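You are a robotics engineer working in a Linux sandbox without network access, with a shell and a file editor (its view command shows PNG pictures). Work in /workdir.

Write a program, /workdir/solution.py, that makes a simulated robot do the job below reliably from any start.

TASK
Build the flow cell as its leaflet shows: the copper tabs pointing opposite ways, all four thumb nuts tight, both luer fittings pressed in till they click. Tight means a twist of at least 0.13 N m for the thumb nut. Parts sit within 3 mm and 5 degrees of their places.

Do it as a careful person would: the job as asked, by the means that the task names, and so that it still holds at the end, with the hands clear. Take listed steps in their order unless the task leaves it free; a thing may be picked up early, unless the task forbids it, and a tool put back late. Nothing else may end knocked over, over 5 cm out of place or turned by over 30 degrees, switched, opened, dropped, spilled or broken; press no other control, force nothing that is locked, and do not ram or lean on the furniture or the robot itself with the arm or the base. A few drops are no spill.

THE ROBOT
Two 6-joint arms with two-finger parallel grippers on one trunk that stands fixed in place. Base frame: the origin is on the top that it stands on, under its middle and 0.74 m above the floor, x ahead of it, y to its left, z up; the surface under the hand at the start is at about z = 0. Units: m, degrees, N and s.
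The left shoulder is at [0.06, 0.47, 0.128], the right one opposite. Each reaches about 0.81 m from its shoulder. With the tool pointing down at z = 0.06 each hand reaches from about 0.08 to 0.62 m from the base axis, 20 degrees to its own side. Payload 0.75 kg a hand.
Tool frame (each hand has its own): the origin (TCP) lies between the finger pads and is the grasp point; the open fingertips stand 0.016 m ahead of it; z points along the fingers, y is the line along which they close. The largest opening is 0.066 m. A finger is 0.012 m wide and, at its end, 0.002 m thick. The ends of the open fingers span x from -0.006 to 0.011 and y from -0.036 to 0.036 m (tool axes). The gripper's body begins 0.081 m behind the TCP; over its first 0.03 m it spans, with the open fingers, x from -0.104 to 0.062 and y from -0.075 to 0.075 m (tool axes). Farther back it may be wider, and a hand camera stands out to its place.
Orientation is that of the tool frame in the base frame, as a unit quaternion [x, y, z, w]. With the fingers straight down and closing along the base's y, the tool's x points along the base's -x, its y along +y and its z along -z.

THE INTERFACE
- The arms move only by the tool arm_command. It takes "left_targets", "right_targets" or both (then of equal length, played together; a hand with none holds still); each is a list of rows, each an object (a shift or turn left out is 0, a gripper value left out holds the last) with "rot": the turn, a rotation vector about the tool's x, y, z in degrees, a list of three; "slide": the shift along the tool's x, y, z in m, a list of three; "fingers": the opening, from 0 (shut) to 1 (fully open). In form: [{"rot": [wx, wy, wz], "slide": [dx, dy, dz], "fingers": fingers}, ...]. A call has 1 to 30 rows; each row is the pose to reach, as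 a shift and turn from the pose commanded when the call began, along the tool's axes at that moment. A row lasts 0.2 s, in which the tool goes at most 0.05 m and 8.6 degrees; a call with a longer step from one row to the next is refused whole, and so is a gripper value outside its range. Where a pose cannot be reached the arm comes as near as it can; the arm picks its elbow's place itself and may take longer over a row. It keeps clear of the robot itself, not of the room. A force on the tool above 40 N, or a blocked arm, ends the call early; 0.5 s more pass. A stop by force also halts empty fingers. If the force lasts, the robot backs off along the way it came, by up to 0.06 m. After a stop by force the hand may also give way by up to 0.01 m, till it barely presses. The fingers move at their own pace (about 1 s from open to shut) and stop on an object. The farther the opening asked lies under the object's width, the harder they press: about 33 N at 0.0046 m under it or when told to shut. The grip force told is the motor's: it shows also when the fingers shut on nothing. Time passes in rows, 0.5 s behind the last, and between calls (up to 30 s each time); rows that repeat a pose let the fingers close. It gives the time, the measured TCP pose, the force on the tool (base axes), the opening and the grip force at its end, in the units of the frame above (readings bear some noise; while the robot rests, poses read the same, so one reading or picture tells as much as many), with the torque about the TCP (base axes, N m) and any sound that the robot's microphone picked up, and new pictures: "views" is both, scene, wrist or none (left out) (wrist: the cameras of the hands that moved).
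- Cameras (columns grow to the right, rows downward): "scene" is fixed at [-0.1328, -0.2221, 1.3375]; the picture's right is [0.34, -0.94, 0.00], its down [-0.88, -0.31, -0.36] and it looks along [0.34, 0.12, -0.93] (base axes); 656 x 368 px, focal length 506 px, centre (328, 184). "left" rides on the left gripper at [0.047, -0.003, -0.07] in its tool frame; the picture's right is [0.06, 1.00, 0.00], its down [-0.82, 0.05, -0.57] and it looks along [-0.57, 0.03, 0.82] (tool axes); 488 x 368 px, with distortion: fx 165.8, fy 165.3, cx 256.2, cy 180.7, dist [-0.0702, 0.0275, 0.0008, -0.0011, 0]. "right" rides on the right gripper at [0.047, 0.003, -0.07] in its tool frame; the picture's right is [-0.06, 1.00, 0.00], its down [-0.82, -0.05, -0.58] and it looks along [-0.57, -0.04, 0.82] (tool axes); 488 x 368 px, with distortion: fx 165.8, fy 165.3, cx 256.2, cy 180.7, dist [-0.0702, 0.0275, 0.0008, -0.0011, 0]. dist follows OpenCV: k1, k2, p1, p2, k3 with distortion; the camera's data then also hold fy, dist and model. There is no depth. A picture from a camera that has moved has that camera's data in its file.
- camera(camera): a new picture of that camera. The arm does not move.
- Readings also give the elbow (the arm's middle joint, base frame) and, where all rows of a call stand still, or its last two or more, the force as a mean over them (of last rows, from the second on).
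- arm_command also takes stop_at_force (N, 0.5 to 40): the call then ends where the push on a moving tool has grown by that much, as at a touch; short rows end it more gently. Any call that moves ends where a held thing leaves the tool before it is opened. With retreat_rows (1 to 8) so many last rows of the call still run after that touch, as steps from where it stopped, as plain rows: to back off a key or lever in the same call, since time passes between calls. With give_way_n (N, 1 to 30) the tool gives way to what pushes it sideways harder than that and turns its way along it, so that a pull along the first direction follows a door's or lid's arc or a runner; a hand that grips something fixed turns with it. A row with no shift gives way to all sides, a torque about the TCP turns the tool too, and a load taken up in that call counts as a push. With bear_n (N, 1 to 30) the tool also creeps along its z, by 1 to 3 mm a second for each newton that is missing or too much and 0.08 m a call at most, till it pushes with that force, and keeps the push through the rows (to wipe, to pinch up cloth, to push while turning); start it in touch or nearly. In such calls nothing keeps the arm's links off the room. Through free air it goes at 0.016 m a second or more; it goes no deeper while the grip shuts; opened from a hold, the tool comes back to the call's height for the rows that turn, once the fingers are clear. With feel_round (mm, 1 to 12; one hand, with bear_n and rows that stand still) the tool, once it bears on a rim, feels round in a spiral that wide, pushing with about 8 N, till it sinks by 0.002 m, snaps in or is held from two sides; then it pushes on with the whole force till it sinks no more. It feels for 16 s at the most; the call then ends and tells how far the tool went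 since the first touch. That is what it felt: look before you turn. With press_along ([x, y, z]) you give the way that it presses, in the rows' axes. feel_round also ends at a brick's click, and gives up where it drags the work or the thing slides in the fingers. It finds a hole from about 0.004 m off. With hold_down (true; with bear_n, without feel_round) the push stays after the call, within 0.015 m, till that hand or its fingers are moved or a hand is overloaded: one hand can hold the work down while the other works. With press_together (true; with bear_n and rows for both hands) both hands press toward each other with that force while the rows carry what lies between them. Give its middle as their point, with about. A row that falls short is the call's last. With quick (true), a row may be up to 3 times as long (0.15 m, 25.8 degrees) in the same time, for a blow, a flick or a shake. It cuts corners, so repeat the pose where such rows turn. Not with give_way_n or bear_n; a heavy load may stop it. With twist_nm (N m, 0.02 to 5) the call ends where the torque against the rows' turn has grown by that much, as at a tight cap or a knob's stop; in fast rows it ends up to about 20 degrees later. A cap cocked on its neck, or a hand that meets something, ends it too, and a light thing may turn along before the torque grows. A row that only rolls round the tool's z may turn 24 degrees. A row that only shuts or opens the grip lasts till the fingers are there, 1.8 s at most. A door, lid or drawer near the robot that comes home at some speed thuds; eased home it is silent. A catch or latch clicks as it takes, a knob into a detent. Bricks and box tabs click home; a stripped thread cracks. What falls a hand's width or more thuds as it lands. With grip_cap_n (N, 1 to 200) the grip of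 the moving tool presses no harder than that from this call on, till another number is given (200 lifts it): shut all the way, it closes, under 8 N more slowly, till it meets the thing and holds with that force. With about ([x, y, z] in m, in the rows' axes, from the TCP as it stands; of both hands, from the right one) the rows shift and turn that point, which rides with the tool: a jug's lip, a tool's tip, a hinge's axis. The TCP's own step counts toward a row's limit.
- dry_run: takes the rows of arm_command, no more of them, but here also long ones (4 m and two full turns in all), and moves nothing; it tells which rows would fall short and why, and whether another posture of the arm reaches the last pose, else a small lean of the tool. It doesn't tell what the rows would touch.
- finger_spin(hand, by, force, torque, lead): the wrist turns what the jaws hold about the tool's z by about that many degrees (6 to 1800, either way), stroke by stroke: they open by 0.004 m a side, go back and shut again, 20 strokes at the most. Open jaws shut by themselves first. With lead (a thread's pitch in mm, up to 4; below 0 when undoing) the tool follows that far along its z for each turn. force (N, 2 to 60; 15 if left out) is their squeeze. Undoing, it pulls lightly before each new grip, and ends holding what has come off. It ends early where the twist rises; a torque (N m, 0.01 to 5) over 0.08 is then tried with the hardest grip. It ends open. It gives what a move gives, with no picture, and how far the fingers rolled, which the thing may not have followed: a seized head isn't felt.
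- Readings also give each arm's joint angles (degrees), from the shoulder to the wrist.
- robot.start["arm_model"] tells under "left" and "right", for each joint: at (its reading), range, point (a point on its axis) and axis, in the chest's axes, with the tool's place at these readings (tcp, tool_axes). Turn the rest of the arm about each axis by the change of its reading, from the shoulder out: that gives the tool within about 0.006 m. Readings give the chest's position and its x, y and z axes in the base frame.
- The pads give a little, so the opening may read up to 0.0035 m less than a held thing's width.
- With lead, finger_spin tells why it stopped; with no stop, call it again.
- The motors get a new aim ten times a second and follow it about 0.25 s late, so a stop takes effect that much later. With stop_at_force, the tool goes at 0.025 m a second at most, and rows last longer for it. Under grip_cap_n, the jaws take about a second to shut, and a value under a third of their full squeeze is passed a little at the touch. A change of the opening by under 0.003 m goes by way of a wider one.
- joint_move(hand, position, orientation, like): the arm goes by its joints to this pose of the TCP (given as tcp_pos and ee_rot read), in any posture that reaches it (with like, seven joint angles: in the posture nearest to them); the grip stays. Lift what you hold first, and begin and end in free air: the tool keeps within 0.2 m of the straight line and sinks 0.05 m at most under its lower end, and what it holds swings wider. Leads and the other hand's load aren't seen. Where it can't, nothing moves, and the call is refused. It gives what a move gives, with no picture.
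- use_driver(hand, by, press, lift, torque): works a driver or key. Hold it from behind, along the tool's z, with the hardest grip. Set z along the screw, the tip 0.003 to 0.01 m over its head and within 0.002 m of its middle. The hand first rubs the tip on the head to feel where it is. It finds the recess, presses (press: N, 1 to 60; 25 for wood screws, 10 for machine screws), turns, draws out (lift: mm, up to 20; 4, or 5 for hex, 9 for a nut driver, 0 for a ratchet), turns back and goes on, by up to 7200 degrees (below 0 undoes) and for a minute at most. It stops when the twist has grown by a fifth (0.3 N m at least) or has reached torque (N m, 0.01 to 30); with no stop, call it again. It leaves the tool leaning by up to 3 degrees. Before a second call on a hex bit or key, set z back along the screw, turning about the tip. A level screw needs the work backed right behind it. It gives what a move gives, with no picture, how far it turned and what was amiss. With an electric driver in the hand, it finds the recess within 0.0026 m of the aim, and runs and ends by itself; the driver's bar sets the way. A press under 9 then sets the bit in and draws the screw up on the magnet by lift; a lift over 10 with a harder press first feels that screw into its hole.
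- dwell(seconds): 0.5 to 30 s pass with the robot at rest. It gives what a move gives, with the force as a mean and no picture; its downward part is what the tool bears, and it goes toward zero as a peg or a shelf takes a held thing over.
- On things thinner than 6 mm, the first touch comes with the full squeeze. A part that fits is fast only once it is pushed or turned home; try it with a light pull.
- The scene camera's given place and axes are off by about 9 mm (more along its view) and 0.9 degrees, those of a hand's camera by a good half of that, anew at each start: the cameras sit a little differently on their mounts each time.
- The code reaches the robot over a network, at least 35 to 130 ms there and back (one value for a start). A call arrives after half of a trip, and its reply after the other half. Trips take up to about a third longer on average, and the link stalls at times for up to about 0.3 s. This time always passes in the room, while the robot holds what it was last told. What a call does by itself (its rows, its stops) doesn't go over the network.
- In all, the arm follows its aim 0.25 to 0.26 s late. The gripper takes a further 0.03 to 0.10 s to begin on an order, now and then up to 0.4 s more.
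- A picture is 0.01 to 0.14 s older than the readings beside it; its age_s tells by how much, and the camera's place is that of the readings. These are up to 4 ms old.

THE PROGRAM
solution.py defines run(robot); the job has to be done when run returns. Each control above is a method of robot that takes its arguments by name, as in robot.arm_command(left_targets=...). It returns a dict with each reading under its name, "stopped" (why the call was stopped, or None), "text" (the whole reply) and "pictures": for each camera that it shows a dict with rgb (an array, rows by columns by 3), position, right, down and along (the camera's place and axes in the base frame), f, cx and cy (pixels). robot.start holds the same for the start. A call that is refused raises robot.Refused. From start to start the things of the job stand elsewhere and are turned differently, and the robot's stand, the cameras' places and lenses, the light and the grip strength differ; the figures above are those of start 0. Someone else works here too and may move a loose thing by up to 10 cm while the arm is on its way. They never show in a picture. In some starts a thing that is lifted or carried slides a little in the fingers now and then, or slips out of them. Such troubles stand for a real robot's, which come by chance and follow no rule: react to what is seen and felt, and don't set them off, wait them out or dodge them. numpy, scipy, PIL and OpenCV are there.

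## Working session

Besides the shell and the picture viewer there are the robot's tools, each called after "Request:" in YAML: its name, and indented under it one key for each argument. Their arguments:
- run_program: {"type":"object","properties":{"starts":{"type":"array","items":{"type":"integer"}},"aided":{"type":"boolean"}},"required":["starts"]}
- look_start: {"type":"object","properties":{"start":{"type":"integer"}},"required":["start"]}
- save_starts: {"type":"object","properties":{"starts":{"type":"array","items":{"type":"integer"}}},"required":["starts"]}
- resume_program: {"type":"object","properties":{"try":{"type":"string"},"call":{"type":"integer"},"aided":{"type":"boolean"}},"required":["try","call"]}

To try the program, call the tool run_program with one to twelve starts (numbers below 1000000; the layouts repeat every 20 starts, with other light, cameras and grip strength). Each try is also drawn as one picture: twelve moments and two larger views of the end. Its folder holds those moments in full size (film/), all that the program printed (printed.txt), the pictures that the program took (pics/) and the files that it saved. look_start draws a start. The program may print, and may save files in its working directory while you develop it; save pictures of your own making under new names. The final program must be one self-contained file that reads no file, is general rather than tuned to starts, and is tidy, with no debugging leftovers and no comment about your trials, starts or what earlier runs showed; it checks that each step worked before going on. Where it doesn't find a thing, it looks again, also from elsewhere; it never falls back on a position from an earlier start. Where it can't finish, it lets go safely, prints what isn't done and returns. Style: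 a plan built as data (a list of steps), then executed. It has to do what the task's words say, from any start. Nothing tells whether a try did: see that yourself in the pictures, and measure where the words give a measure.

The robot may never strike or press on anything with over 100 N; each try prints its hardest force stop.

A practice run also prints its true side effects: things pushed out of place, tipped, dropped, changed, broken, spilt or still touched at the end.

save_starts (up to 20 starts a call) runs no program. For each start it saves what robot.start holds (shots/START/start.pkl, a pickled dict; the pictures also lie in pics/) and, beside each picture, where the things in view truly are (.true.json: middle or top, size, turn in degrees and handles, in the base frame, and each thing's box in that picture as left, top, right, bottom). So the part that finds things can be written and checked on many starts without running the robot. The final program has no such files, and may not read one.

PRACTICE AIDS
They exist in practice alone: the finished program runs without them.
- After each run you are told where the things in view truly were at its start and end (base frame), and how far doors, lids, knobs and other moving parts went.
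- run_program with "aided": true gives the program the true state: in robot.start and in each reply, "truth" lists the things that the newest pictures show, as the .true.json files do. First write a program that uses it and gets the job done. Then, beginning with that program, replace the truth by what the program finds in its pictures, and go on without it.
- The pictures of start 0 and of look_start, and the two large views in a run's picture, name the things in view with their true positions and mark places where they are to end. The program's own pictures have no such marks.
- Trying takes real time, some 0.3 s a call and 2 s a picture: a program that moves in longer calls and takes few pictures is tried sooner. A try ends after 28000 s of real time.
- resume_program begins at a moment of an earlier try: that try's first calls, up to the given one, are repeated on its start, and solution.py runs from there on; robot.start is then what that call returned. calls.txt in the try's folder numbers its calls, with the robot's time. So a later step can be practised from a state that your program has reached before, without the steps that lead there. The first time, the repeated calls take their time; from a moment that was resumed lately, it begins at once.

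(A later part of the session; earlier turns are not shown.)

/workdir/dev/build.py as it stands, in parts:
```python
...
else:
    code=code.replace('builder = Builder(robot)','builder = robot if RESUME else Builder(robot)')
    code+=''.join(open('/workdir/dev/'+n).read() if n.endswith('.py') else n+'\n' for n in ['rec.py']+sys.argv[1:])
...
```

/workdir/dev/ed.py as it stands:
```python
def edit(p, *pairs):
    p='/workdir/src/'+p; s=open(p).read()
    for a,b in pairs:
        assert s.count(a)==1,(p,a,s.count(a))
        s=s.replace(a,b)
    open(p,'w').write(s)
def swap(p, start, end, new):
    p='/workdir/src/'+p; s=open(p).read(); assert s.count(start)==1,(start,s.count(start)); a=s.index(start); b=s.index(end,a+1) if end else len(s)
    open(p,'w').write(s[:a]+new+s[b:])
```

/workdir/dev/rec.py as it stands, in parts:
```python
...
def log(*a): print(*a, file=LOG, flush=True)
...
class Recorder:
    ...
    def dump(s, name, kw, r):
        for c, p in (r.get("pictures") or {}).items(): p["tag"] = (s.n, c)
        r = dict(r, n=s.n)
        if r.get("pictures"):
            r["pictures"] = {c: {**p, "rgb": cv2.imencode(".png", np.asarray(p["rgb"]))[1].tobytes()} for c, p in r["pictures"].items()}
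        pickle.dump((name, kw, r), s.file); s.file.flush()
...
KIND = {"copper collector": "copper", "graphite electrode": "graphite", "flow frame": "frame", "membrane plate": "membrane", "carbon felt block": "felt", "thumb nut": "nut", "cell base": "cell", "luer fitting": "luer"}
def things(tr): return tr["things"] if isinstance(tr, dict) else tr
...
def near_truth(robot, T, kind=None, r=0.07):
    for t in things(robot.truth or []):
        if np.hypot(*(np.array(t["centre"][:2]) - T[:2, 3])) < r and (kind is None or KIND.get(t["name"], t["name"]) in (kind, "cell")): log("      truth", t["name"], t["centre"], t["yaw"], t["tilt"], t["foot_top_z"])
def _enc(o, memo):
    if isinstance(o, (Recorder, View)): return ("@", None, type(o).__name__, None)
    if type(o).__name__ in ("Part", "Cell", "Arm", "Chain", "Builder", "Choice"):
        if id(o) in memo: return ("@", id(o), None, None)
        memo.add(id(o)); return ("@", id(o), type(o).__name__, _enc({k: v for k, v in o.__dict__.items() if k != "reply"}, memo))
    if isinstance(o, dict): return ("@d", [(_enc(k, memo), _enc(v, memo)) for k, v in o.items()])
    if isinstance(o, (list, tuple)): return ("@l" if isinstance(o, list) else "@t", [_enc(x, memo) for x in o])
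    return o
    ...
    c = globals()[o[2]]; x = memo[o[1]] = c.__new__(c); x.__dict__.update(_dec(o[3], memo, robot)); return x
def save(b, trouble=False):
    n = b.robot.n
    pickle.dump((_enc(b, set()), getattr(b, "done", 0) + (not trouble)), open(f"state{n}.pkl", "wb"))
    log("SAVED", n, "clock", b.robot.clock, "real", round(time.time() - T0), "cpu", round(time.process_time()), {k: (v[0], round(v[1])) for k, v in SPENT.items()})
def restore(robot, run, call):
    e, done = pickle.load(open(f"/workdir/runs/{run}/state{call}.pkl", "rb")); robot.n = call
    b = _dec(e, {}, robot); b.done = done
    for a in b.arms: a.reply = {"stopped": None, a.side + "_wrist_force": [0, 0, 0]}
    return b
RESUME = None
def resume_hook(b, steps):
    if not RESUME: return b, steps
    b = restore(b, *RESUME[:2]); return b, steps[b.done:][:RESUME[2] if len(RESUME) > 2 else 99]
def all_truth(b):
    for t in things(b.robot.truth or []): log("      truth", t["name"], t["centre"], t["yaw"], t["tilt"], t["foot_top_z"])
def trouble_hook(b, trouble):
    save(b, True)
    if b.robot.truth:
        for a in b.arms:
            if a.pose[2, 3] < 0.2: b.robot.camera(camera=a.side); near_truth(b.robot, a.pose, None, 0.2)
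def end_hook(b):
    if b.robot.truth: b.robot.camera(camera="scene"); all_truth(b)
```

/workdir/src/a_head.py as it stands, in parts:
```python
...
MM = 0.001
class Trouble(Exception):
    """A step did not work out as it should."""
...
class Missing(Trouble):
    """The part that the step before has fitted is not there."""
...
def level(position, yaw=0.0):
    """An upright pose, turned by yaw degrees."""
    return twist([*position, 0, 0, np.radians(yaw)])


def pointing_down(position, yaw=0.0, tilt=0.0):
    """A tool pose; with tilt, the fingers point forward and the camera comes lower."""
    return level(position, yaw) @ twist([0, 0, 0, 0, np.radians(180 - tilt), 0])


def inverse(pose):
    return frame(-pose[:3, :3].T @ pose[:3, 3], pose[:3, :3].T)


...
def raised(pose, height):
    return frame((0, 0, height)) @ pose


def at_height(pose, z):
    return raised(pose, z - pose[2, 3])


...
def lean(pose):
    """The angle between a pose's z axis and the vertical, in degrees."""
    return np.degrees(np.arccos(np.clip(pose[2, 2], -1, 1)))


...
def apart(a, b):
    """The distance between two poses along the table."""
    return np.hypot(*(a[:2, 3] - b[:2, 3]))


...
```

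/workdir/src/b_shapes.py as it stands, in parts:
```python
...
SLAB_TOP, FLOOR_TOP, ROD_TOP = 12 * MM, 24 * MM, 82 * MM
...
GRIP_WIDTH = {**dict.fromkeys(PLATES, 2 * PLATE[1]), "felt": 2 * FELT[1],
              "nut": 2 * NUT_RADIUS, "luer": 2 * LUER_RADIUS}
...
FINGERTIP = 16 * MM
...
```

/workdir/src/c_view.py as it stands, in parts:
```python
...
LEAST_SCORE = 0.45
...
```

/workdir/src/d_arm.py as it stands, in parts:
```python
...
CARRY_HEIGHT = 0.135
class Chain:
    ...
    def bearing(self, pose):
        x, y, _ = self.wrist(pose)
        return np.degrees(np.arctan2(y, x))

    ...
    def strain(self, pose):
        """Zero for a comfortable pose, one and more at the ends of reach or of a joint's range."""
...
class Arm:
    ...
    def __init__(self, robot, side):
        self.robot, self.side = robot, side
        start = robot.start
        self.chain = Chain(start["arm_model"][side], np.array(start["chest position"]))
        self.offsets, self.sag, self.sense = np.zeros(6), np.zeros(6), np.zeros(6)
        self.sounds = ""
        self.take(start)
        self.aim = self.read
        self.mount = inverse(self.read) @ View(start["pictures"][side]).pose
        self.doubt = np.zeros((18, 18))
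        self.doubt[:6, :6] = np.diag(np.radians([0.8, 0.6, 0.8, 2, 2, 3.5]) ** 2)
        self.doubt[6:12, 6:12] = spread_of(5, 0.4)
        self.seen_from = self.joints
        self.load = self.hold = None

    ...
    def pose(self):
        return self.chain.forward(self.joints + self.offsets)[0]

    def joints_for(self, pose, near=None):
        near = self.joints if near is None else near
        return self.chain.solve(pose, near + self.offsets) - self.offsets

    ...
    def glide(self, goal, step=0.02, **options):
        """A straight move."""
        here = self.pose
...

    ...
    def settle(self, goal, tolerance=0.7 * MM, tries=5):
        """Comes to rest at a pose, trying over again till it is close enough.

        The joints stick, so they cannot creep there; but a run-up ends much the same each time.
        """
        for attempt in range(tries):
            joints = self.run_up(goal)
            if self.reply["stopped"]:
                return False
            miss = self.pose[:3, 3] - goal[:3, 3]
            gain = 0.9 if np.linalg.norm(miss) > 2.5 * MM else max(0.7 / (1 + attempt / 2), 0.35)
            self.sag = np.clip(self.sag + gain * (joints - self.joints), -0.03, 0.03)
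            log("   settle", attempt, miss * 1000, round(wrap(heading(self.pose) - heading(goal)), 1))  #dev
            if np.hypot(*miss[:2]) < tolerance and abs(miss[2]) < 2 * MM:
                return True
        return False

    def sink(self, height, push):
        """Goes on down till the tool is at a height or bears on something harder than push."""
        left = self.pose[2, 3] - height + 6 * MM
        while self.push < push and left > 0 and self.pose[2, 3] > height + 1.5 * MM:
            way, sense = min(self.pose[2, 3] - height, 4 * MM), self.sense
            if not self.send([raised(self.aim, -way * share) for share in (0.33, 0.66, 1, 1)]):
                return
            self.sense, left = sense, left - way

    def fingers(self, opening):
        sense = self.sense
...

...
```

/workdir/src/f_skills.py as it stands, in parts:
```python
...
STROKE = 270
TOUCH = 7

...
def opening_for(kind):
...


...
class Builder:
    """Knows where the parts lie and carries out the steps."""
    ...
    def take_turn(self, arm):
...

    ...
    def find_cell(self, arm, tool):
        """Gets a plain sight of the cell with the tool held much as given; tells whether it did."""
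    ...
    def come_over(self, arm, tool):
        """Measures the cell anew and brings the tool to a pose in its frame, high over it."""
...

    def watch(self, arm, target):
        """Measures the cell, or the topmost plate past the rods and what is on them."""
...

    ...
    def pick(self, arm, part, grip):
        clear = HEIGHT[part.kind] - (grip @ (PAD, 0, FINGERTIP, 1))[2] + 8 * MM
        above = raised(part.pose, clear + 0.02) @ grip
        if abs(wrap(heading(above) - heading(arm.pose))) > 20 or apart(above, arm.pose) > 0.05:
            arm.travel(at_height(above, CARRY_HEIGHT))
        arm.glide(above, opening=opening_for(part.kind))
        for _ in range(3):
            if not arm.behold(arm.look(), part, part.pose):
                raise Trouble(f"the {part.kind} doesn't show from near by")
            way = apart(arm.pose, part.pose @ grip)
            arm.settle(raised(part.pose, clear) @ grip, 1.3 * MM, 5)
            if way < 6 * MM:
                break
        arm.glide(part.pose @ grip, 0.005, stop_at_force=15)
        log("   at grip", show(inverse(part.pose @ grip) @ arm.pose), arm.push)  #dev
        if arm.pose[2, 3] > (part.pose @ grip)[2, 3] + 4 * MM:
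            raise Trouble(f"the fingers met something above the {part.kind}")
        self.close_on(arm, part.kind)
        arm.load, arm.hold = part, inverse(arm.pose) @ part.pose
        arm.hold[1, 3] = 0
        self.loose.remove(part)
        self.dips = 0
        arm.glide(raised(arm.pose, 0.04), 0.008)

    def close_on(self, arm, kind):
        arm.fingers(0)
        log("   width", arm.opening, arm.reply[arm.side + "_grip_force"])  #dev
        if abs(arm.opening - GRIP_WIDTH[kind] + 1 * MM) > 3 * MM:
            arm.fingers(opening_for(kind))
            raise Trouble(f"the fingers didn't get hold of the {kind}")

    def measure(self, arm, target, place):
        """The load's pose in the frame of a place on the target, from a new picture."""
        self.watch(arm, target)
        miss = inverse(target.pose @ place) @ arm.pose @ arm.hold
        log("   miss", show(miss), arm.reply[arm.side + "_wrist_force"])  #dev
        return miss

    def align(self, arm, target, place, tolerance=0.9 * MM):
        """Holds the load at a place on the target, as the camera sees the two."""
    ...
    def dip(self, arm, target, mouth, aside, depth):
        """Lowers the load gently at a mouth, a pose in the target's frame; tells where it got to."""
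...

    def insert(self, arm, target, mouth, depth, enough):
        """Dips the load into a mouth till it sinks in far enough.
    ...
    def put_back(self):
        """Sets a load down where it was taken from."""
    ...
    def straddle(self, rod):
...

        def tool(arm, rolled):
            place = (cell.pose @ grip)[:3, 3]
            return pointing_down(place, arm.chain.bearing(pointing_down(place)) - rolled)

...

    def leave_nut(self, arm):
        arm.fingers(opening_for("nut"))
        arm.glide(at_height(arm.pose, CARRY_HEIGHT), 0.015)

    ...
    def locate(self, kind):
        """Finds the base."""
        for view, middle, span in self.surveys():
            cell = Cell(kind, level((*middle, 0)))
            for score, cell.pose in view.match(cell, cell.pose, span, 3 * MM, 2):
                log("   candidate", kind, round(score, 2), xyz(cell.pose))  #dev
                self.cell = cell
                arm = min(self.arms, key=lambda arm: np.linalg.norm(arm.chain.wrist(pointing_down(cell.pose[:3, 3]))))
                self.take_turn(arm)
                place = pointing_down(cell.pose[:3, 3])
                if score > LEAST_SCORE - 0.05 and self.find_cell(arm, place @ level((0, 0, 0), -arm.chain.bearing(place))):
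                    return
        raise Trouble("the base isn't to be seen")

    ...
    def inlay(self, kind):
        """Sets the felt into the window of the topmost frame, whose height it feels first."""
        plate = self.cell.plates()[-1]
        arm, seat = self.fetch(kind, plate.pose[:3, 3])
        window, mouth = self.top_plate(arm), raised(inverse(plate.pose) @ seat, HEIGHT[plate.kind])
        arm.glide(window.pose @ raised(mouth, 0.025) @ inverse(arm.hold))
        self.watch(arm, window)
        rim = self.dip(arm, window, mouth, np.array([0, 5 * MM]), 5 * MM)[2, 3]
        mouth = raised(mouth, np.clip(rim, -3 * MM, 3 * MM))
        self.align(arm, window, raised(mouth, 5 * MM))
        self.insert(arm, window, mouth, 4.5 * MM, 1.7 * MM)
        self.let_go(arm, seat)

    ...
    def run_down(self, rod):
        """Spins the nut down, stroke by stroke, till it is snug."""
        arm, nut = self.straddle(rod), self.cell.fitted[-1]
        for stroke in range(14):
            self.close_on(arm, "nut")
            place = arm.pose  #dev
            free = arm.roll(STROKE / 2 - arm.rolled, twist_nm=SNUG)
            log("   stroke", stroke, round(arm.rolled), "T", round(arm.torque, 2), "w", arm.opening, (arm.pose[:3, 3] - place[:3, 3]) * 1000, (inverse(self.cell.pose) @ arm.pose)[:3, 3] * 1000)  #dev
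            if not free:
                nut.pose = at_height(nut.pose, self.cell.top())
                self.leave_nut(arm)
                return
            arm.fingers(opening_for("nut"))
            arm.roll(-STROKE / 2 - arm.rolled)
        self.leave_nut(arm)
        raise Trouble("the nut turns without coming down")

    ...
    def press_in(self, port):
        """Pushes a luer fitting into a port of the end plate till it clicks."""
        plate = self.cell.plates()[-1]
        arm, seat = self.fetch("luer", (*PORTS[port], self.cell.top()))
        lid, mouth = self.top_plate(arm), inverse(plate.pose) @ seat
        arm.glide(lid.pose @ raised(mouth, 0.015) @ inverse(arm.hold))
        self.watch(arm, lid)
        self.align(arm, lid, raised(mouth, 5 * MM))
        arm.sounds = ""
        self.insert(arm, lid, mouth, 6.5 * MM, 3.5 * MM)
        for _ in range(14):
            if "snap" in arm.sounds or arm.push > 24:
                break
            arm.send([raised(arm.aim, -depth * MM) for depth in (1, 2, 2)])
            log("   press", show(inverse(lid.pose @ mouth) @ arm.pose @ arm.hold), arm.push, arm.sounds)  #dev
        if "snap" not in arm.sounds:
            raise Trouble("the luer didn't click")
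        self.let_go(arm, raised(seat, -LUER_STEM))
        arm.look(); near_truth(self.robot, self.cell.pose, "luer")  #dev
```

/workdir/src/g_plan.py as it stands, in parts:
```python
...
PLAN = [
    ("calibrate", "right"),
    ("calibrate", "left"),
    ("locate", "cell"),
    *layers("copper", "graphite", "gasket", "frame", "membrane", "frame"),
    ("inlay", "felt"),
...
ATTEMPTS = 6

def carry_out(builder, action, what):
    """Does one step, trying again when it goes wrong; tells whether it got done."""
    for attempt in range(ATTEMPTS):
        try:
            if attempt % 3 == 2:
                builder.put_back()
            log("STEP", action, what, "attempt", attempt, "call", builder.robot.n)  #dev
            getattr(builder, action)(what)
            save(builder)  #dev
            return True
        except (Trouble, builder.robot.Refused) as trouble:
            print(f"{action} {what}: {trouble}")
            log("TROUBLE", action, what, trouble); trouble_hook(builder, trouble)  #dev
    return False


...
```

```bash
cd /workdir/dev; python3 - <<'E'
from ed import *
F='f_skills.py'
edit('d_arm.py',
('''        """Goes on down till the tool is at a height or bears on something harder than push."""''','''        """Goes on down to a height, or till the tool bears harder by push than when it settled."""'''),
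('while self.push < push and left > 0','while self.push < self.idle + push and left > 0'),
('''            miss = self.pose[:3, 3] - goal[:3, 3]
''','''            self.idle, miss = self.push, self.pose[:3, 3] - goal[:3, 3]
'''),
('        self.sounds = ""\n','        self.sounds, self.idle = "", 0.0\n'),
('''    def joints_for(''','''    def upright(self, place, rolled=0.0):
        """The pose that points straight down at a place, with the wrist rolled by so much."""
        return pointing_down(place, self.chain.bearing(pointing_down(place)) - rolled)

    def joints_for('''),
)
edit(F,('TOUCH = 7','TOUCH = 5'),('arm.push > 24','arm.push > arm.idle + 21'),
('''place = pointing_down(cell.pose[:3, 3])
                if score > LEAST_SCORE - 0.05 and self.find_cell(arm, place @ level((0, 0, 0), -arm.chain.bearing(place))):''','if score > LEAST_SCORE - 0.05 and self.find_cell(arm, arm.upright(cell.pose[:3, 3])):'),
('''        rim = self.dip(arm, window, mouth, np.array([0, 5 * MM]), 5 * MM)[2, 3]
        mouth = raised(mouth, np.clip(rim, -3 * MM, 3 * MM))
        self.align(arm, window, raised(mouth, 5 * MM))
        self.insert(arm, window, mouth, 4.5 * MM, 1.7 * MM)
''','''        self.align(arm, window, raised(mouth, 6 * MM))
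        rim = self.dip(arm, window, mouth, np.array([0, 5 * MM]), 5 * MM)[2, 3]
        self.insert(arm, window, raised(mouth, np.clip(rim, -3 * MM, 3 * MM)), 4.5 * MM, 1.7 * MM)
'''),
('''            self.close_on(arm, "nut")
            place = arm.pose  #dev
''','''            if not self.close_on(arm, "nut"):
                self.leave_nut(arm)
                self.cell.fitted.pop()
                raise Missing("there is no nut on the rod")
            place = arm.pose  #dev
'''),
('''        self.close_on(arm, "nut")
        place, twists''','''        if not self.close_on(arm, "nut"):
            self.leave_nut(arm)
            raise Trouble("the fingers didn't get hold of the nut")
        place, twists'''),
('''        self.close_on(arm, part.kind)
''','''        if not self.close_on(arm, part.kind):
            arm.fingers(opening_for(part.kind))
            raise Trouble(f"the fingers didn't get hold of the {part.kind}")
'''),
)
swap(F,'    def close_on(','    def measure(','''    def close_on(self, arm, kind):
        """Shuts the fingers, and tells whether they stopped at the width of the part."""
        arm.fingers(0)
        log("   width", arm.opening, arm.reply[arm.side + "_grip_force"])  #dev
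        return abs(arm.opening - GRIP_WIDTH[kind] + 1 * MM) < 3 * MM

''')
swap(F,'        def tool(arm, rolled):','    def leave_nut(','''        arm = min(self.arms, key=lambda arm: arm.chain.strain(arm.upright((cell.pose @ grip)[:3, 3]))
                  + 0.3 * (apart(arm.pose, cell.pose) > 0.1))

        def tool():
            return arm.upright((cell.pose @ grip)[:3, 3], -STROKE / 2)

        self.take_turn(arm)
        if abs(arm.opening - opening_for("nut")) > 2 * MM:
            arm.fingers(opening_for("nut"))
        self.come_over(arm, inverse(cell.pose) @ at_height(tool(), CARRY_HEIGHT))
        for _ in range(2):
            arm.settle(at_height(tool(), ROD_TOP + 0.014 + FINGERTIP), 1.3 * MM, 4)
            self.watch(arm, cell)
            if apart(arm.pose, tool()) < 1.6 * MM:
                break
        arm.glide(tool(), 0.005)
        log("   straddle", arm.side, rod, round(arm.rolled), (inverse(cell.pose @ grip) @ arm.pose)[:3, 3] * 1000, round(lean(arm.pose), 1))  #dev
        return arm

''')
swap('g_plan.py','def carry_out(',None,'''def carry_out(builder, steps):
    """Does the steps in turn, trying again where one goes wrong; returns those not done."""
    done, failures = 0, [0] * len(steps)
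    done, steps = resume_steps(builder, steps)  #dev
    while done < len(steps) and failures[done] < ATTEMPTS:
        action, what = steps[done]
        try:
            if failures[done] % 3 == 2:
                builder.put_back()
            log("STEP", action, what, "attempt", failures[done], "call", builder.robot.n)  #dev
            getattr(builder, action)(what)
            done += 1
            save(builder, done)  #dev
        except (Trouble, builder.robot.Refused) as trouble:
            print(f"{action} {what}: {trouble}")
            failures[done] += 1
            done -= isinstance(trouble, Missing)
            log("TROUBLE", action, what, trouble); trouble_hook(builder, done)  #dev
    return steps[done:]


def run(robot):
    robot = Recorder(robot)  #dev
    builder = Builder(robot)
    left = carry_out(builder, PLAN)
    try:
        builder.put_back()
    except Dropped as trouble:
        print(trouble)
    builder.take_turn(None)
    print("Not done: " + ", ".join(f"{action} {what}" for action, what in left) if left
          else "The flow cell is built.")
    end_hook(builder)  #dev
''')
s=open('rec.py').read()
s=s.replace('''def save(b, trouble=False):
    n = b.robot.n
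    pickle.dump((_enc(b, set()), getattr(b, "done", 0) + (not trouble)), open(f"state{n}.pkl", "wb"))''','''def save(b, done=0):
    n = b.robot.n
    pickle.dump((_enc(b, set()), done), open(f"state{n}.pkl", "wb"))''')
a=s.index('RESUME = None'); b=s.index('def all_truth')
s=s[:a]+'''RESUME = None
def resumed(robot):
    b = restore(robot, *RESUME[:2]); b.__dict__.setdefault("dips", 0)
    for a in b.arms: a.__dict__.setdefault("idle", 0.0)
    return b
def resume_steps(b, steps):
    if not RESUME: return 0, steps
    done = steps.index(RESUME[3]) if len(RESUME) > 3 else b.done
    return done, steps[:done + (RESUME[2] if len(RESUME) > 2 else 99)]
'''+s[b:]
s=s.replace('def trouble_hook(b, trouble):\n    save(b, True)','def trouble_hook(b, done):\n    save(b, done)')
s=s.replace('''        for a in b.arms:
            if a.pose[2, 3] < 0.2: b.robot.camera(camera=a.side); near_truth(b.robot, a.pose, None, 0.2)''','''        b.robot.camera(camera="scene"); log("      truth:", [(KIND.get(t["name"], t["name"]), np.round(np.array(t["centre"]) * 1000).astype(int).tolist(), t["yaw"], t["tilt"]) for t in things(b.robot.truth) if t["foot_top_z"][0] < 0.02 or t["tilt"] > 2])''')
open('rec.py','w').write(s)
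s=open('build.py').read().replace("'builder = robot if RESUME else Builder(robot)'","'builder = resumed(robot) if RESUME else Builder(robot)'"); open('build.py','w').write(s)
E
cd ..; python3 dev/build.py 'RESUME=("022_start1",621,6,("tighten",0))'; sed -n '/def straddle/,/def leave_nut/p' src/f_skills.py | head -12; grep -n "^621\|^ *621\|^ *622" runs/022_start1/calls.txt
```

```text
1700 lines
    def straddle(self, rod):
        """Brings open, upright fingers round the nut on a rod, with the wrist rolled back."""
        cell = self.cell
        grip = level((*RODS[rod], cell.top())) @ grip_on("nut", 0, 0)

        arm = min(self.arms, key=lambda arm: arm.chain.strain(arm.upright((cell.pose @ grip)[:3, 3]))
                  + 0.3 * (apart(arm.pose, cell.pose) > 0.1))

        def tool():
            return arm.upright((cell.pose @ grip)[:3, 3], -STROKE / 2)

        self.take_turn(arm)
621:621 1358.0 s camera
622:622 1363.0 s arm_command
```

Request:
resume_program:
  try: "022_start1"
  call: 621
  aided: true

```text
start 1: the program ran to its end; ended at 1736 s after 166 calls; force stops 2, the hardest at 55 N; side effects: none; picture: runs/024_start1/film.png
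truly, at the start (base frame, m): cell base middle [0.239, -0.125, 0.041], turned -89.0 degrees; copper collector middle [0.234, 0.219, 0.016], turned 70.0 degrees; graphite electrode middle [0.26, -0.275, 0.018], turned -90.0 degrees; gasket middle [0.273, 0.062, 0.016], turned -110.0 degrees; flow frame middle [0.188, 0.092, 0.019], turned -110.0 degrees; membrane plate middle [0.26, -0.4, 0.016], turned -90.0 degrees; flow frame middle [0.35, -0.275, 0.019], turned -90.0 degrees; gasket middle [0.4, 0.149, 0.016], turned -110.0 degrees; graphite electrode middle [0.357, 0.031, 0.018], turned -110.0 degrees; copper collector middle [0.35, -0.41, 0.016], turned -90.0 degrees; end plate middle [0.315, 0.179, 0.02], turned -110.0 degrees; carbon felt block middle [0.44, -0.275, 0.019], turned -90.0 degrees; thumb nut middle [0.395, -0.177, 0.008], turned 164.0 degrees; thumb nut middle [0.465, -0.164, 0.008], turned 155.0 degrees; thumb nut middle [0.319, -0.175, 0.008], turned 44.0 degrees; thumb nut middle [0.365, -0.112, 0.008], turned 125.0 degrees
truly, at the end (base frame, m): cell base middle [0.249, -0.133, 0.041], turned -82.0 degrees; copper collector middle [0.248, -0.122, 0.058], turned 98.0 degrees; graphite electrode middle [0.249, -0.132, 0.028], turned 98.0 degrees; gasket middle [0.25, -0.132, 0.032], turned -82.0 degrees; flow frame middle [0.249, -0.132, 0.046], turned -82.0 degrees; membrane plate middle [0.249, -0.132, 0.042], turned -82.0 degrees; flow frame middle [0.249, -0.132, 0.037], turned -82.0 degrees; gasket middle [0.249, -0.132, 0.051], turned 98.0 degrees; graphite electrode middle [0.25, -0.132, 0.055], turned -82.0 degrees; copper collector middle [0.25, -0.142, 0.025], turned -82.0 degrees; end plate middle [0.25, -0.132, 0.064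], turned 98.0 degrees; carbon felt block middle [0.25, -0.132, 0.046], turned -82.0 degrees; thumb nut middle [0.223, -0.1, 0.077], turned -77.0 degrees; thumb nut middle [0.465, -0.164, 0.008], turned 155.0 degrees; thumb nut middle [0.319, -0.175, 0.008], turned 44.0 degrees; thumb nut middle [0.368, -0.118, 0.008], turned 123.0 degrees
tighten 0: the fingers didn't get hold of the nut
tighten 0: the fingers didn't get hold of the nut
tighten 0: the fingers didn't get hold of the nut
tighten 0: the fingers didn't get hold of the nut
tighten 0: the fingers didn't get hold of the nut
tighten 0: the fingers didn't get hold of the nut
Not done: tighten 0, tighten 1, tighten 2, tighten 3, press_in 0, press_in 1
```

```bash
cd /workdir && wc -l src/*.py && cat dev/build.py
```

```text
  104 src/a_head.py
  289 src/b_shapes.py
  248 src/c_view.py
  383 src/d_arm.py
  526 src/f_skills.py
   56 src/g_plan.py
 1606 total
import sys,glob
code=''.join(open(f).read() for f in sorted(glob.glob('/workdir/src/*.py')))
if sys.argv[1:]==['final']:
    code=''.join(l for l in code.splitlines(True) if not l.rstrip().endswith('#dev'))
else:
    code=code.replace('builder = Builder(robot)','builder = resumed(robot) if RESUME else Builder(robot)')
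    code+=''.join(open('/workdir/dev/'+n).read() if n.endswith('.py') else n+'\n' for n in ['rec.py']+sys.argv[1:])
open('/workdir/solution.py','w').write(code); compile(code,'solution.py','exec'); print(len(code.splitlines()),'lines')
```

```bash
cd /workdir && cat src/a_head.py src/b_shapes.py
```

```text
"""Builds the flow cell of the leaflet with two soft arms, guided by their hand cameras.

Lengths are in metres and poses are 4 x 4 matrices in the base frame. The frame of a
part lies in the middle of its underside, with x along its long side.
"""
from dataclasses import dataclass, field
from functools import cached_property
from itertools import islice

import cv2
import numpy as np
from scipy.spatial.transform import Rotation

MM = 0.001


class Trouble(Exception):
    """A step did not work out as it should."""


class Dropped(Trouble):
    """The part has left the fingers."""


class Missing(Trouble):
    """The part that the step before has fitted is not there."""


# ---------------------------------------------------------------- geometry

def frame(position=(0, 0, 0), rotation=None):
    pose = np.eye(4)
    pose[:3, 3] = position
    if rotation is not None:
        pose[:3, :3] = rotation
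    return pose


def twist(step):
    """The pose given by a shift and a rotation vector."""
    return frame(step[:3], cv2.Rodrigues(np.array(step[3:], float))[0])


def untwist(pose):
    return np.r_[pose[:3, 3], Rotation.from_matrix(pose[:3, :3]).as_rotvec()]


def level(position, yaw=0.0):
    """An upright pose, turned by yaw degrees."""
    return twist([*position, 0, 0, np.radians(yaw)])


def pointing_down(position, yaw=0.0, tilt=0.0):
    """A tool pose; with tilt, the fingers point forward and the camera comes lower."""
    return level(position, yaw) @ twist([0, 0, 0, 0, np.radians(180 - tilt), 0])


def inverse(pose):
    return frame(-pose[:3, :3].T @ pose[:3, 3], pose[:3, :3].T)


def apply(pose, points):
    return np.asarray(points) @ pose[:3, :3].T + pose[:3, 3]


def raised(pose, height):
    return frame((0, 0, height)) @ pose


def at_height(pose, z):
    return raised(pose, z - pose[2, 3])


def heading(pose):
    """The yaw of a part or of the tool in degrees, read off its y axis."""
    return np.degrees(np.arctan2(-pose[0, 1], pose[1, 1]))


def lean(pose):
    """The angle between a pose's z axis and the vertical, in degrees."""
    return np.degrees(np.arccos(np.clip(pose[2, 2], -1, 1)))


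def wrap(angle, period=360):
    return (angle + period / 2) % period - period / 2


def apart(a, b):
    """The distance between two poses along the table."""
    return np.hypot(*(a[:2, 3] - b[:2, 3]))


def between(a, b, share):
    return a @ twist(untwist(inverse(a) @ b) * share)


def unit(vectors):
    return vectors / (np.linalg.norm(vectors, axis=-1, keepdims=True) + 1e-12)


def ramp(value, low, high):
    """Zero at low, one at high."""
    return np.clip((value - low) / (high - low), 0, 1)


# ---------------------------------------------------------------- the parts' shapes

PLATE = np.array([45, 29]) * MM
WINDOW = np.array([22, 14]) * MM
FELT = np.array([21.35, 13.35]) * MM
SLAB = np.array([62, 46]) * MM
SLAB_TOP, FLOOR_TOP, ROD_TOP = 12 * MM, 24 * MM, 82 * MM
RODS = np.array([(36, 21), (-36, -21), (36, -21), (-36, 21)]) * MM
PORTS = np.array([(13, 0), (-13, 0)]) * MM
REST_HEIGHT = 15 * MM
NUT_RADIUS = 10.2 * MM
LUER_RADIUS, LUER_STEM, LUER_SHOULDER = 6.2 * MM, 8 * MM, 23 * MM
HEIGHT = {"copper": 2 * MM, "graphite": 5 * MM, "gasket": 1.8 * MM, "frame": 8 * MM,
          "membrane": 1.5 * MM, "end plate": 10 * MM, "felt": 7 * MM, "nut": 16 * MM,
          "luer": 30 * MM}
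PLATES = ("copper", "graphite", "gasket", "frame", "membrane", "end plate")
ROUND = ("nut", "luer")
HUES = {"luer": -24, "gasket": 9, "copper": 38, "nut": 72, "membrane": 73}
DARKNESS = {"graphite": -0.4, "felt": -0.4, "cell": -0.75}
SHINY = ("copper", "nut")
GRIP_WIDTH = {**dict.fromkeys(PLATES, 2 * PLATE[1]), "felt": 2 * FELT[1],
              "nut": 2 * NUT_RADIUS, "luer": 2 * LUER_RADIUS}


def segment(a, b, count, weight=1.0):
    """Edge samples along a line: rows of point, tangent, weight and polarity.

    The polarity is 1 where the picture must be darker on the left-hand side, else 0.
    """
    a, b = np.array(a, float), np.array(b, float)
    share = (np.arange(count)[:, None] + 0.5) / count
    return np.c_[a + share * (b - a), np.tile((*unit(b - a), weight, 0), (count, 1))]


def circle(middle, z, radius, count, weight=1.0):
    angle = np.arange(count) * 2 * np.pi / count
    c, s = np.cos(angle), np.sin(angle)
    return np.c_[middle[0] + radius * c, middle[1] + radius * s, np.full(count, z),
                 -s, c, 0 * c, np.full(count, weight), 0 * c]


def weighted(edges, factor):
    return edges * (1, 1, 1, 1, 1, 1, factor, 1)


def placed(pose, edges):
    return np.c_[apply(pose, edges[:, :3]), edges[:, 3:6] @ pose[:3, :3].T, edges[:, 6:]]


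def dark_inside(edges):
    return np.c_[edges[:, :7], np.ones(len(edges))]


def rectangle(half, z, weight=1.0, x=0.0):
    corners = np.array([(1, -1), (1, 1), (-1, 1), (-1, -1), (1, -1)]) * half + (x, 0)
    sides = []
    for a, b in zip(corners, corners[1:]):
        trim = 2.5 * MM * unit(b - a)
        count = int(np.linalg.norm(b - a) / (3 * MM))
        sides.append(segment((*(a + trim), z), (*(b - trim), z), count, weight))
    return np.vstack(sides)


def block(half, bottom, top, eye, aloft=False):
    """The edges of a block that show from the eye; a wall seen edge-on blurs its rim.

    The foot of a wall is lost in its shadow, unless the block is aloft.
    """
    rim = rectangle(half, top)
    sight = eye - rim[:, :3]
    facing = sight[:, 0] * rim[:, 4] - sight[:, 1] * rim[:, 3]
    wall = (top - bottom) * facing / (sight ** 2).sum(1)
    if aloft:
        rim[wall > 0, 2] = bottom
        return rim
    rim[(wall > 0.003) & (wall < 0.018), 6] = 0.15
    return np.vstack([rim, rectangle(half, bottom, 0.2)[wall >= 0.018]])


def barrel(middle, radius, bottom, top, eye, count, weight=1.0):
    """The two outlines of an upright cylinder's wall."""
    sight = eye[:2] - middle
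    near = min(radius / (np.linalg.norm(sight) + 1e-9), 1.0)
    toward = unit(sight)
    across = np.array([-toward[1], toward[0]]) * np.sqrt(1 - near ** 2)
    feet = [middle + radius * (near * toward + side * across) for side in (1, -1)]
    weight *= np.linalg.norm(sight) > max(1.5 * radius, 0.2 * abs(eye[2] - top))
    return np.vstack([segment((*foot, bottom), (*foot, top), count, weight) for foot in feet])


def near_arc(radius, z, eye, count, weight=1.0):
    """The part of a cylinder's rim that lies toward the eye."""
    rim = circle((0, 0), z, radius, count, weight)
    sight = unit(eye - rim[:, :3])
    return rim[(sight[:, :2] * rim[:, :2]).sum(1) > 0.15 * radius]


def top_face(kind):
    """The edges on the upper side of a part."""
    z = HEIGHT[kind]
    if kind == "nut":
        return np.vstack([circle((0, 0), z, NUT_RADIUS, 36), circle((0, 0), z, 2.6 * MM, 14)])
    if kind == "luer":
        return circle((0, 0), LUER_SHOULDER, LUER_RADIUS, 24)
    if kind == "felt":
        return rectangle(FELT, z)
    return np.vstack([rectangle(PLATE, z), markings(kind)])


def markings(kind):
    """The holes, the window and the tab of a plate."""
    z = HEIGHT[kind]
    edges = [circle(rod, z, 3 * MM, 12) for rod in RODS]
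    if kind in ("gasket", "frame"):
        edges.append(rectangle(WINDOW, z))
    elif kind != "membrane":
        edges += [circle(port, z, 1.9 * MM, 8) for port in PORTS]
    if kind == "copper":
        tab = rectangle(np.array([10, 8]) * MM, z, x=55 * MM)
        edges += [tab[tab[:, 0] > 46 * MM], circle((57.5 * MM, 0), z, 2 * MM, 8)]
    return np.vstack(edges)


def inset(kind, points):
    """How far points lie inside a part's outline as seen from above; below zero outside."""
    def box(half, x=0.0):
        return (half - np.abs(points - (x, 0))).min(-1)

    if kind in ROUND:
        return GRIP_WIDTH[kind] / 2 - np.linalg.norm(points, axis=-1)
    if kind == "felt":
        return box(FELT)
    if kind == "cell":
        return np.minimum(box(SLAB), -box(PLATE + 2 * MM))
    if kind == "copper":
        return np.maximum(box(PLATE), box(np.array([20, 8]) * MM, 45 * MM))
    return np.minimum(box(PLATE), -box(WINDOW)) if kind in ("gasket", "frame") else box(PLATE)


def hidden(points, eye, pose, half):
    """Which points a box hides from the eye."""
    local = inverse(pose)
    start = apply(local, points)
    way = apply(local, eye) - start
    way[np.abs(way) < 1e-9] = 1e-9
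    ends = np.stack([(-half - start) / way, (half - start) / way])
    enter, leave = ends.min(0).max(1), ends.max(0).min(1)
    return (enter < leave) & (leave > 0) & (enter < 1)


def solid(half, bottom, top, middle=(0, 0)):
    """A box as its pose and half sizes."""
    return frame((*middle, (bottom + top) / 2)), np.r_[half, (top - bottom) / 2]


def unhidden(edges, eye, boxes):
    for pose, half in boxes:
        edges = edges[~hidden(edges[:, :3], eye, pose, half)]
    return edges


def luer_edges(eye, aloft):
    middle, top, thin = np.zeros(2), HEIGHT["luer"], np.full(2, 2.4 * MM)
    stem = np.vstack([near_arc(1.8 * MM, 0, eye, 14), barrel(middle, 1.8 * MM, 0, LUER_STEM, eye, 6)])
    stem = unhidden(stem, eye, [solid(np.full(2, LUER_RADIUS), LUER_STEM - 0.5 * MM, top)])
    foot = near_arc(LUER_RADIUS, LUER_STEM, eye, 24)
    rim = unhidden(top_face("luer"), eye, [solid(thin, LUER_SHOULDER, top)])
    return np.vstack([weighted(stem, 1 if aloft else 0.3), foot, rim,
                      barrel(middle, LUER_RADIUS, LUER_STEM, LUER_SHOULDER, eye, 8),
                      barrel(middle, 2.1 * MM, LUER_SHOULDER + 1 * MM, top - 1 * MM, eye, 3, 0.7),
                      circle(middle, top, 2.1 * MM, 10, 0.5)])


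@dataclass(eq=False)
class Part:
    kind: str
    pose: np.ndarray
    score: float = 1.0

    def faces(self):
        """Flat outlines by which to search for the part."""
        return [top_face(self.kind)]

    def edges(self, eye, aloft=False):
        """The edges that show from an eye point, both in the part's frame."""
        top = HEIGHT[self.kind]
        if self.kind == "nut":
            return np.vstack([top_face("nut"), near_arc(NUT_RADIUS, 4 * MM, eye, 36, 0.2),
                              barrel(np.zeros(2), NUT_RADIUS, 5 * MM, top, eye, 4, 0.5)])
        if self.kind == "luer":
            return luer_edges(eye, aloft)
        if self.kind == "felt":
            return block(FELT, 0, top, eye, aloft)
        edges = block(PLATE, 0, top, eye, aloft)
        if self.kind == "copper":
            edges = edges[(edges[:, 0] < 44 * MM) | (np.abs(edges[:, 1]) > 9 * MM)]
        return np.vstack([edges, markings(self.kind)])

    def outline(self, eye):
        """The edges that show while the part is in the fingers."""
        return self.edges(eye, aloft=True)

    def boxes(self):
        """Boxes that hold the part, in its frame."""
        round_ones = {"nut": np.full(2, NUT_RADIUS), "luer": np.full(2, LUER_RADIUS), "felt": FELT}
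        top = HEIGHT[self.kind]
        boxes = [solid(round_ones.get(self.kind, PLATE) + 1 * MM, 0, top)]
        if self.kind == "copper":
            boxes.append(solid(np.array([11, 9]) * MM, 0, top, (55 * MM, 0)))
        return boxes


@dataclass(eq=False)
class Cell(Part):
    """The base with all that has been fitted on it; their poses are in the base's frame."""
    fitted: list = field(default_factory=list)

    def plates(self):
        return [part for part in self.fitted if part.kind in PLATES]

    def top(self):
        return FLOOR_TOP + sum(HEIGHT[plate.kind] for plate in self.plates())

    def faces(self):
        return [rectangle(SLAB, SLAB_TOP), rectangle(PLATE, self.top())]

    def rods(self):
        return [solid(np.full(2, 3 * MM), self.top(), ROD_TOP, rod) for rod in RODS]

    def boxes(self):
        return [solid(SLAB, 0, SLAB_TOP), solid(PLATE, SLAB_TOP, self.top()), *self.rods(),
                *self.fittings()]

    def fittings(self):
        """Boxes round what stands out of the stack: tabs, nuts and luers."""
        return [(part.pose @ pose, half) for part in self.fitted
                for pose, half in part.boxes()[part.kind in (*PLATES, "felt"):]]

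    def edges(self, eye):
        """The plates have play on the rods, so their edges count for less than the base's."""
        top, plates = self.top(), self.plates()
        slab = unhidden(dark_inside(block(SLAB, 0, SLAB_TOP, eye)), eye,
                        [solid(PLATE + 1.5 * MM, SLAB_TOP, top)])
        face = block(PLATE, SLAB_TOP, top, eye)
        if plates:
            face = weighted(np.vstack([face, placed(plates[-1].pose, markings(plates[-1].kind))]), 0.35)
        edges = [unhidden(np.vstack([slab, face]), eye, self.rods() + self.fittings())]
        edges += [placed(part.pose, weighted(top_face("nut"), 0.5))
                  for part in self.fitted if part.kind == "nut"]
        if top < ROD_TOP - 20 * MM:
            edges += [barrel(rod, 2.5 * MM, top + 3 * MM, ROD_TOP - 5 * MM, eye,
                             int((ROD_TOP - top) / (6 * MM)), 0.7) for rod in RODS]
        return np.vstack(edges)


FINGERTIP = 16 * MM
FULL_OPENING = 66 * MM


def finger_edges(opening):
    """The fingers' outlines in the tool frame, each with the finger on its left-hand side."""
    lines = [((-2.71, 0.34, 12.3), (-18.72, 4.79, -31.7), 30), ((7.7, 0, 16), (-0.3, 0, 16), 6),
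             ((12.9, 11.53, -6.7), (9.22, 2.96, 12.3), 20)]
    edges = []
    for side in (1, -1):
        for a, b, count in lines:
            ends = (np.array([a, b]) * MM + (0, opening / 2, 0)) * (1, side, 1)
            edges.append(segment(*ends[::side], count))
    return dark_inside(np.vstack(edges))


def finger_outlines(opening):
    outline = np.array([(-30, 7, -58), (-18.7, 4.3, -31.7), (-2.2, -0.7, 16.5), (9.2, -0.7, 17),
                        (14, 12, -6.7), (26, 26, -25), (33, 70, -40), (0, 90, -65)]) * MM
    return [(outline + (0, opening / 2, 0)) * (1, side, 1) for side in (1, -1)]


def hand_points():
    """Points on the hand's body and round its camera, in the tool frame."""
    body = np.meshgrid(np.linspace(-104, 62, 9), np.linspace(-75, 75, 9), (-81, -140))
    camera = np.meshgrid((27, 47, 67), (-20, 0, 20), (-55,))
    return np.vstack([np.reshape(grid, (3, -1)).T for grid in (body, camera)]) * MM


def gap(points, pose, half):
    """How far the nearest of some points is from a box."""
    return np.linalg.norm(np.maximum(np.abs(apply(inverse(pose), points)) - half, 0), axis=1).min()
```

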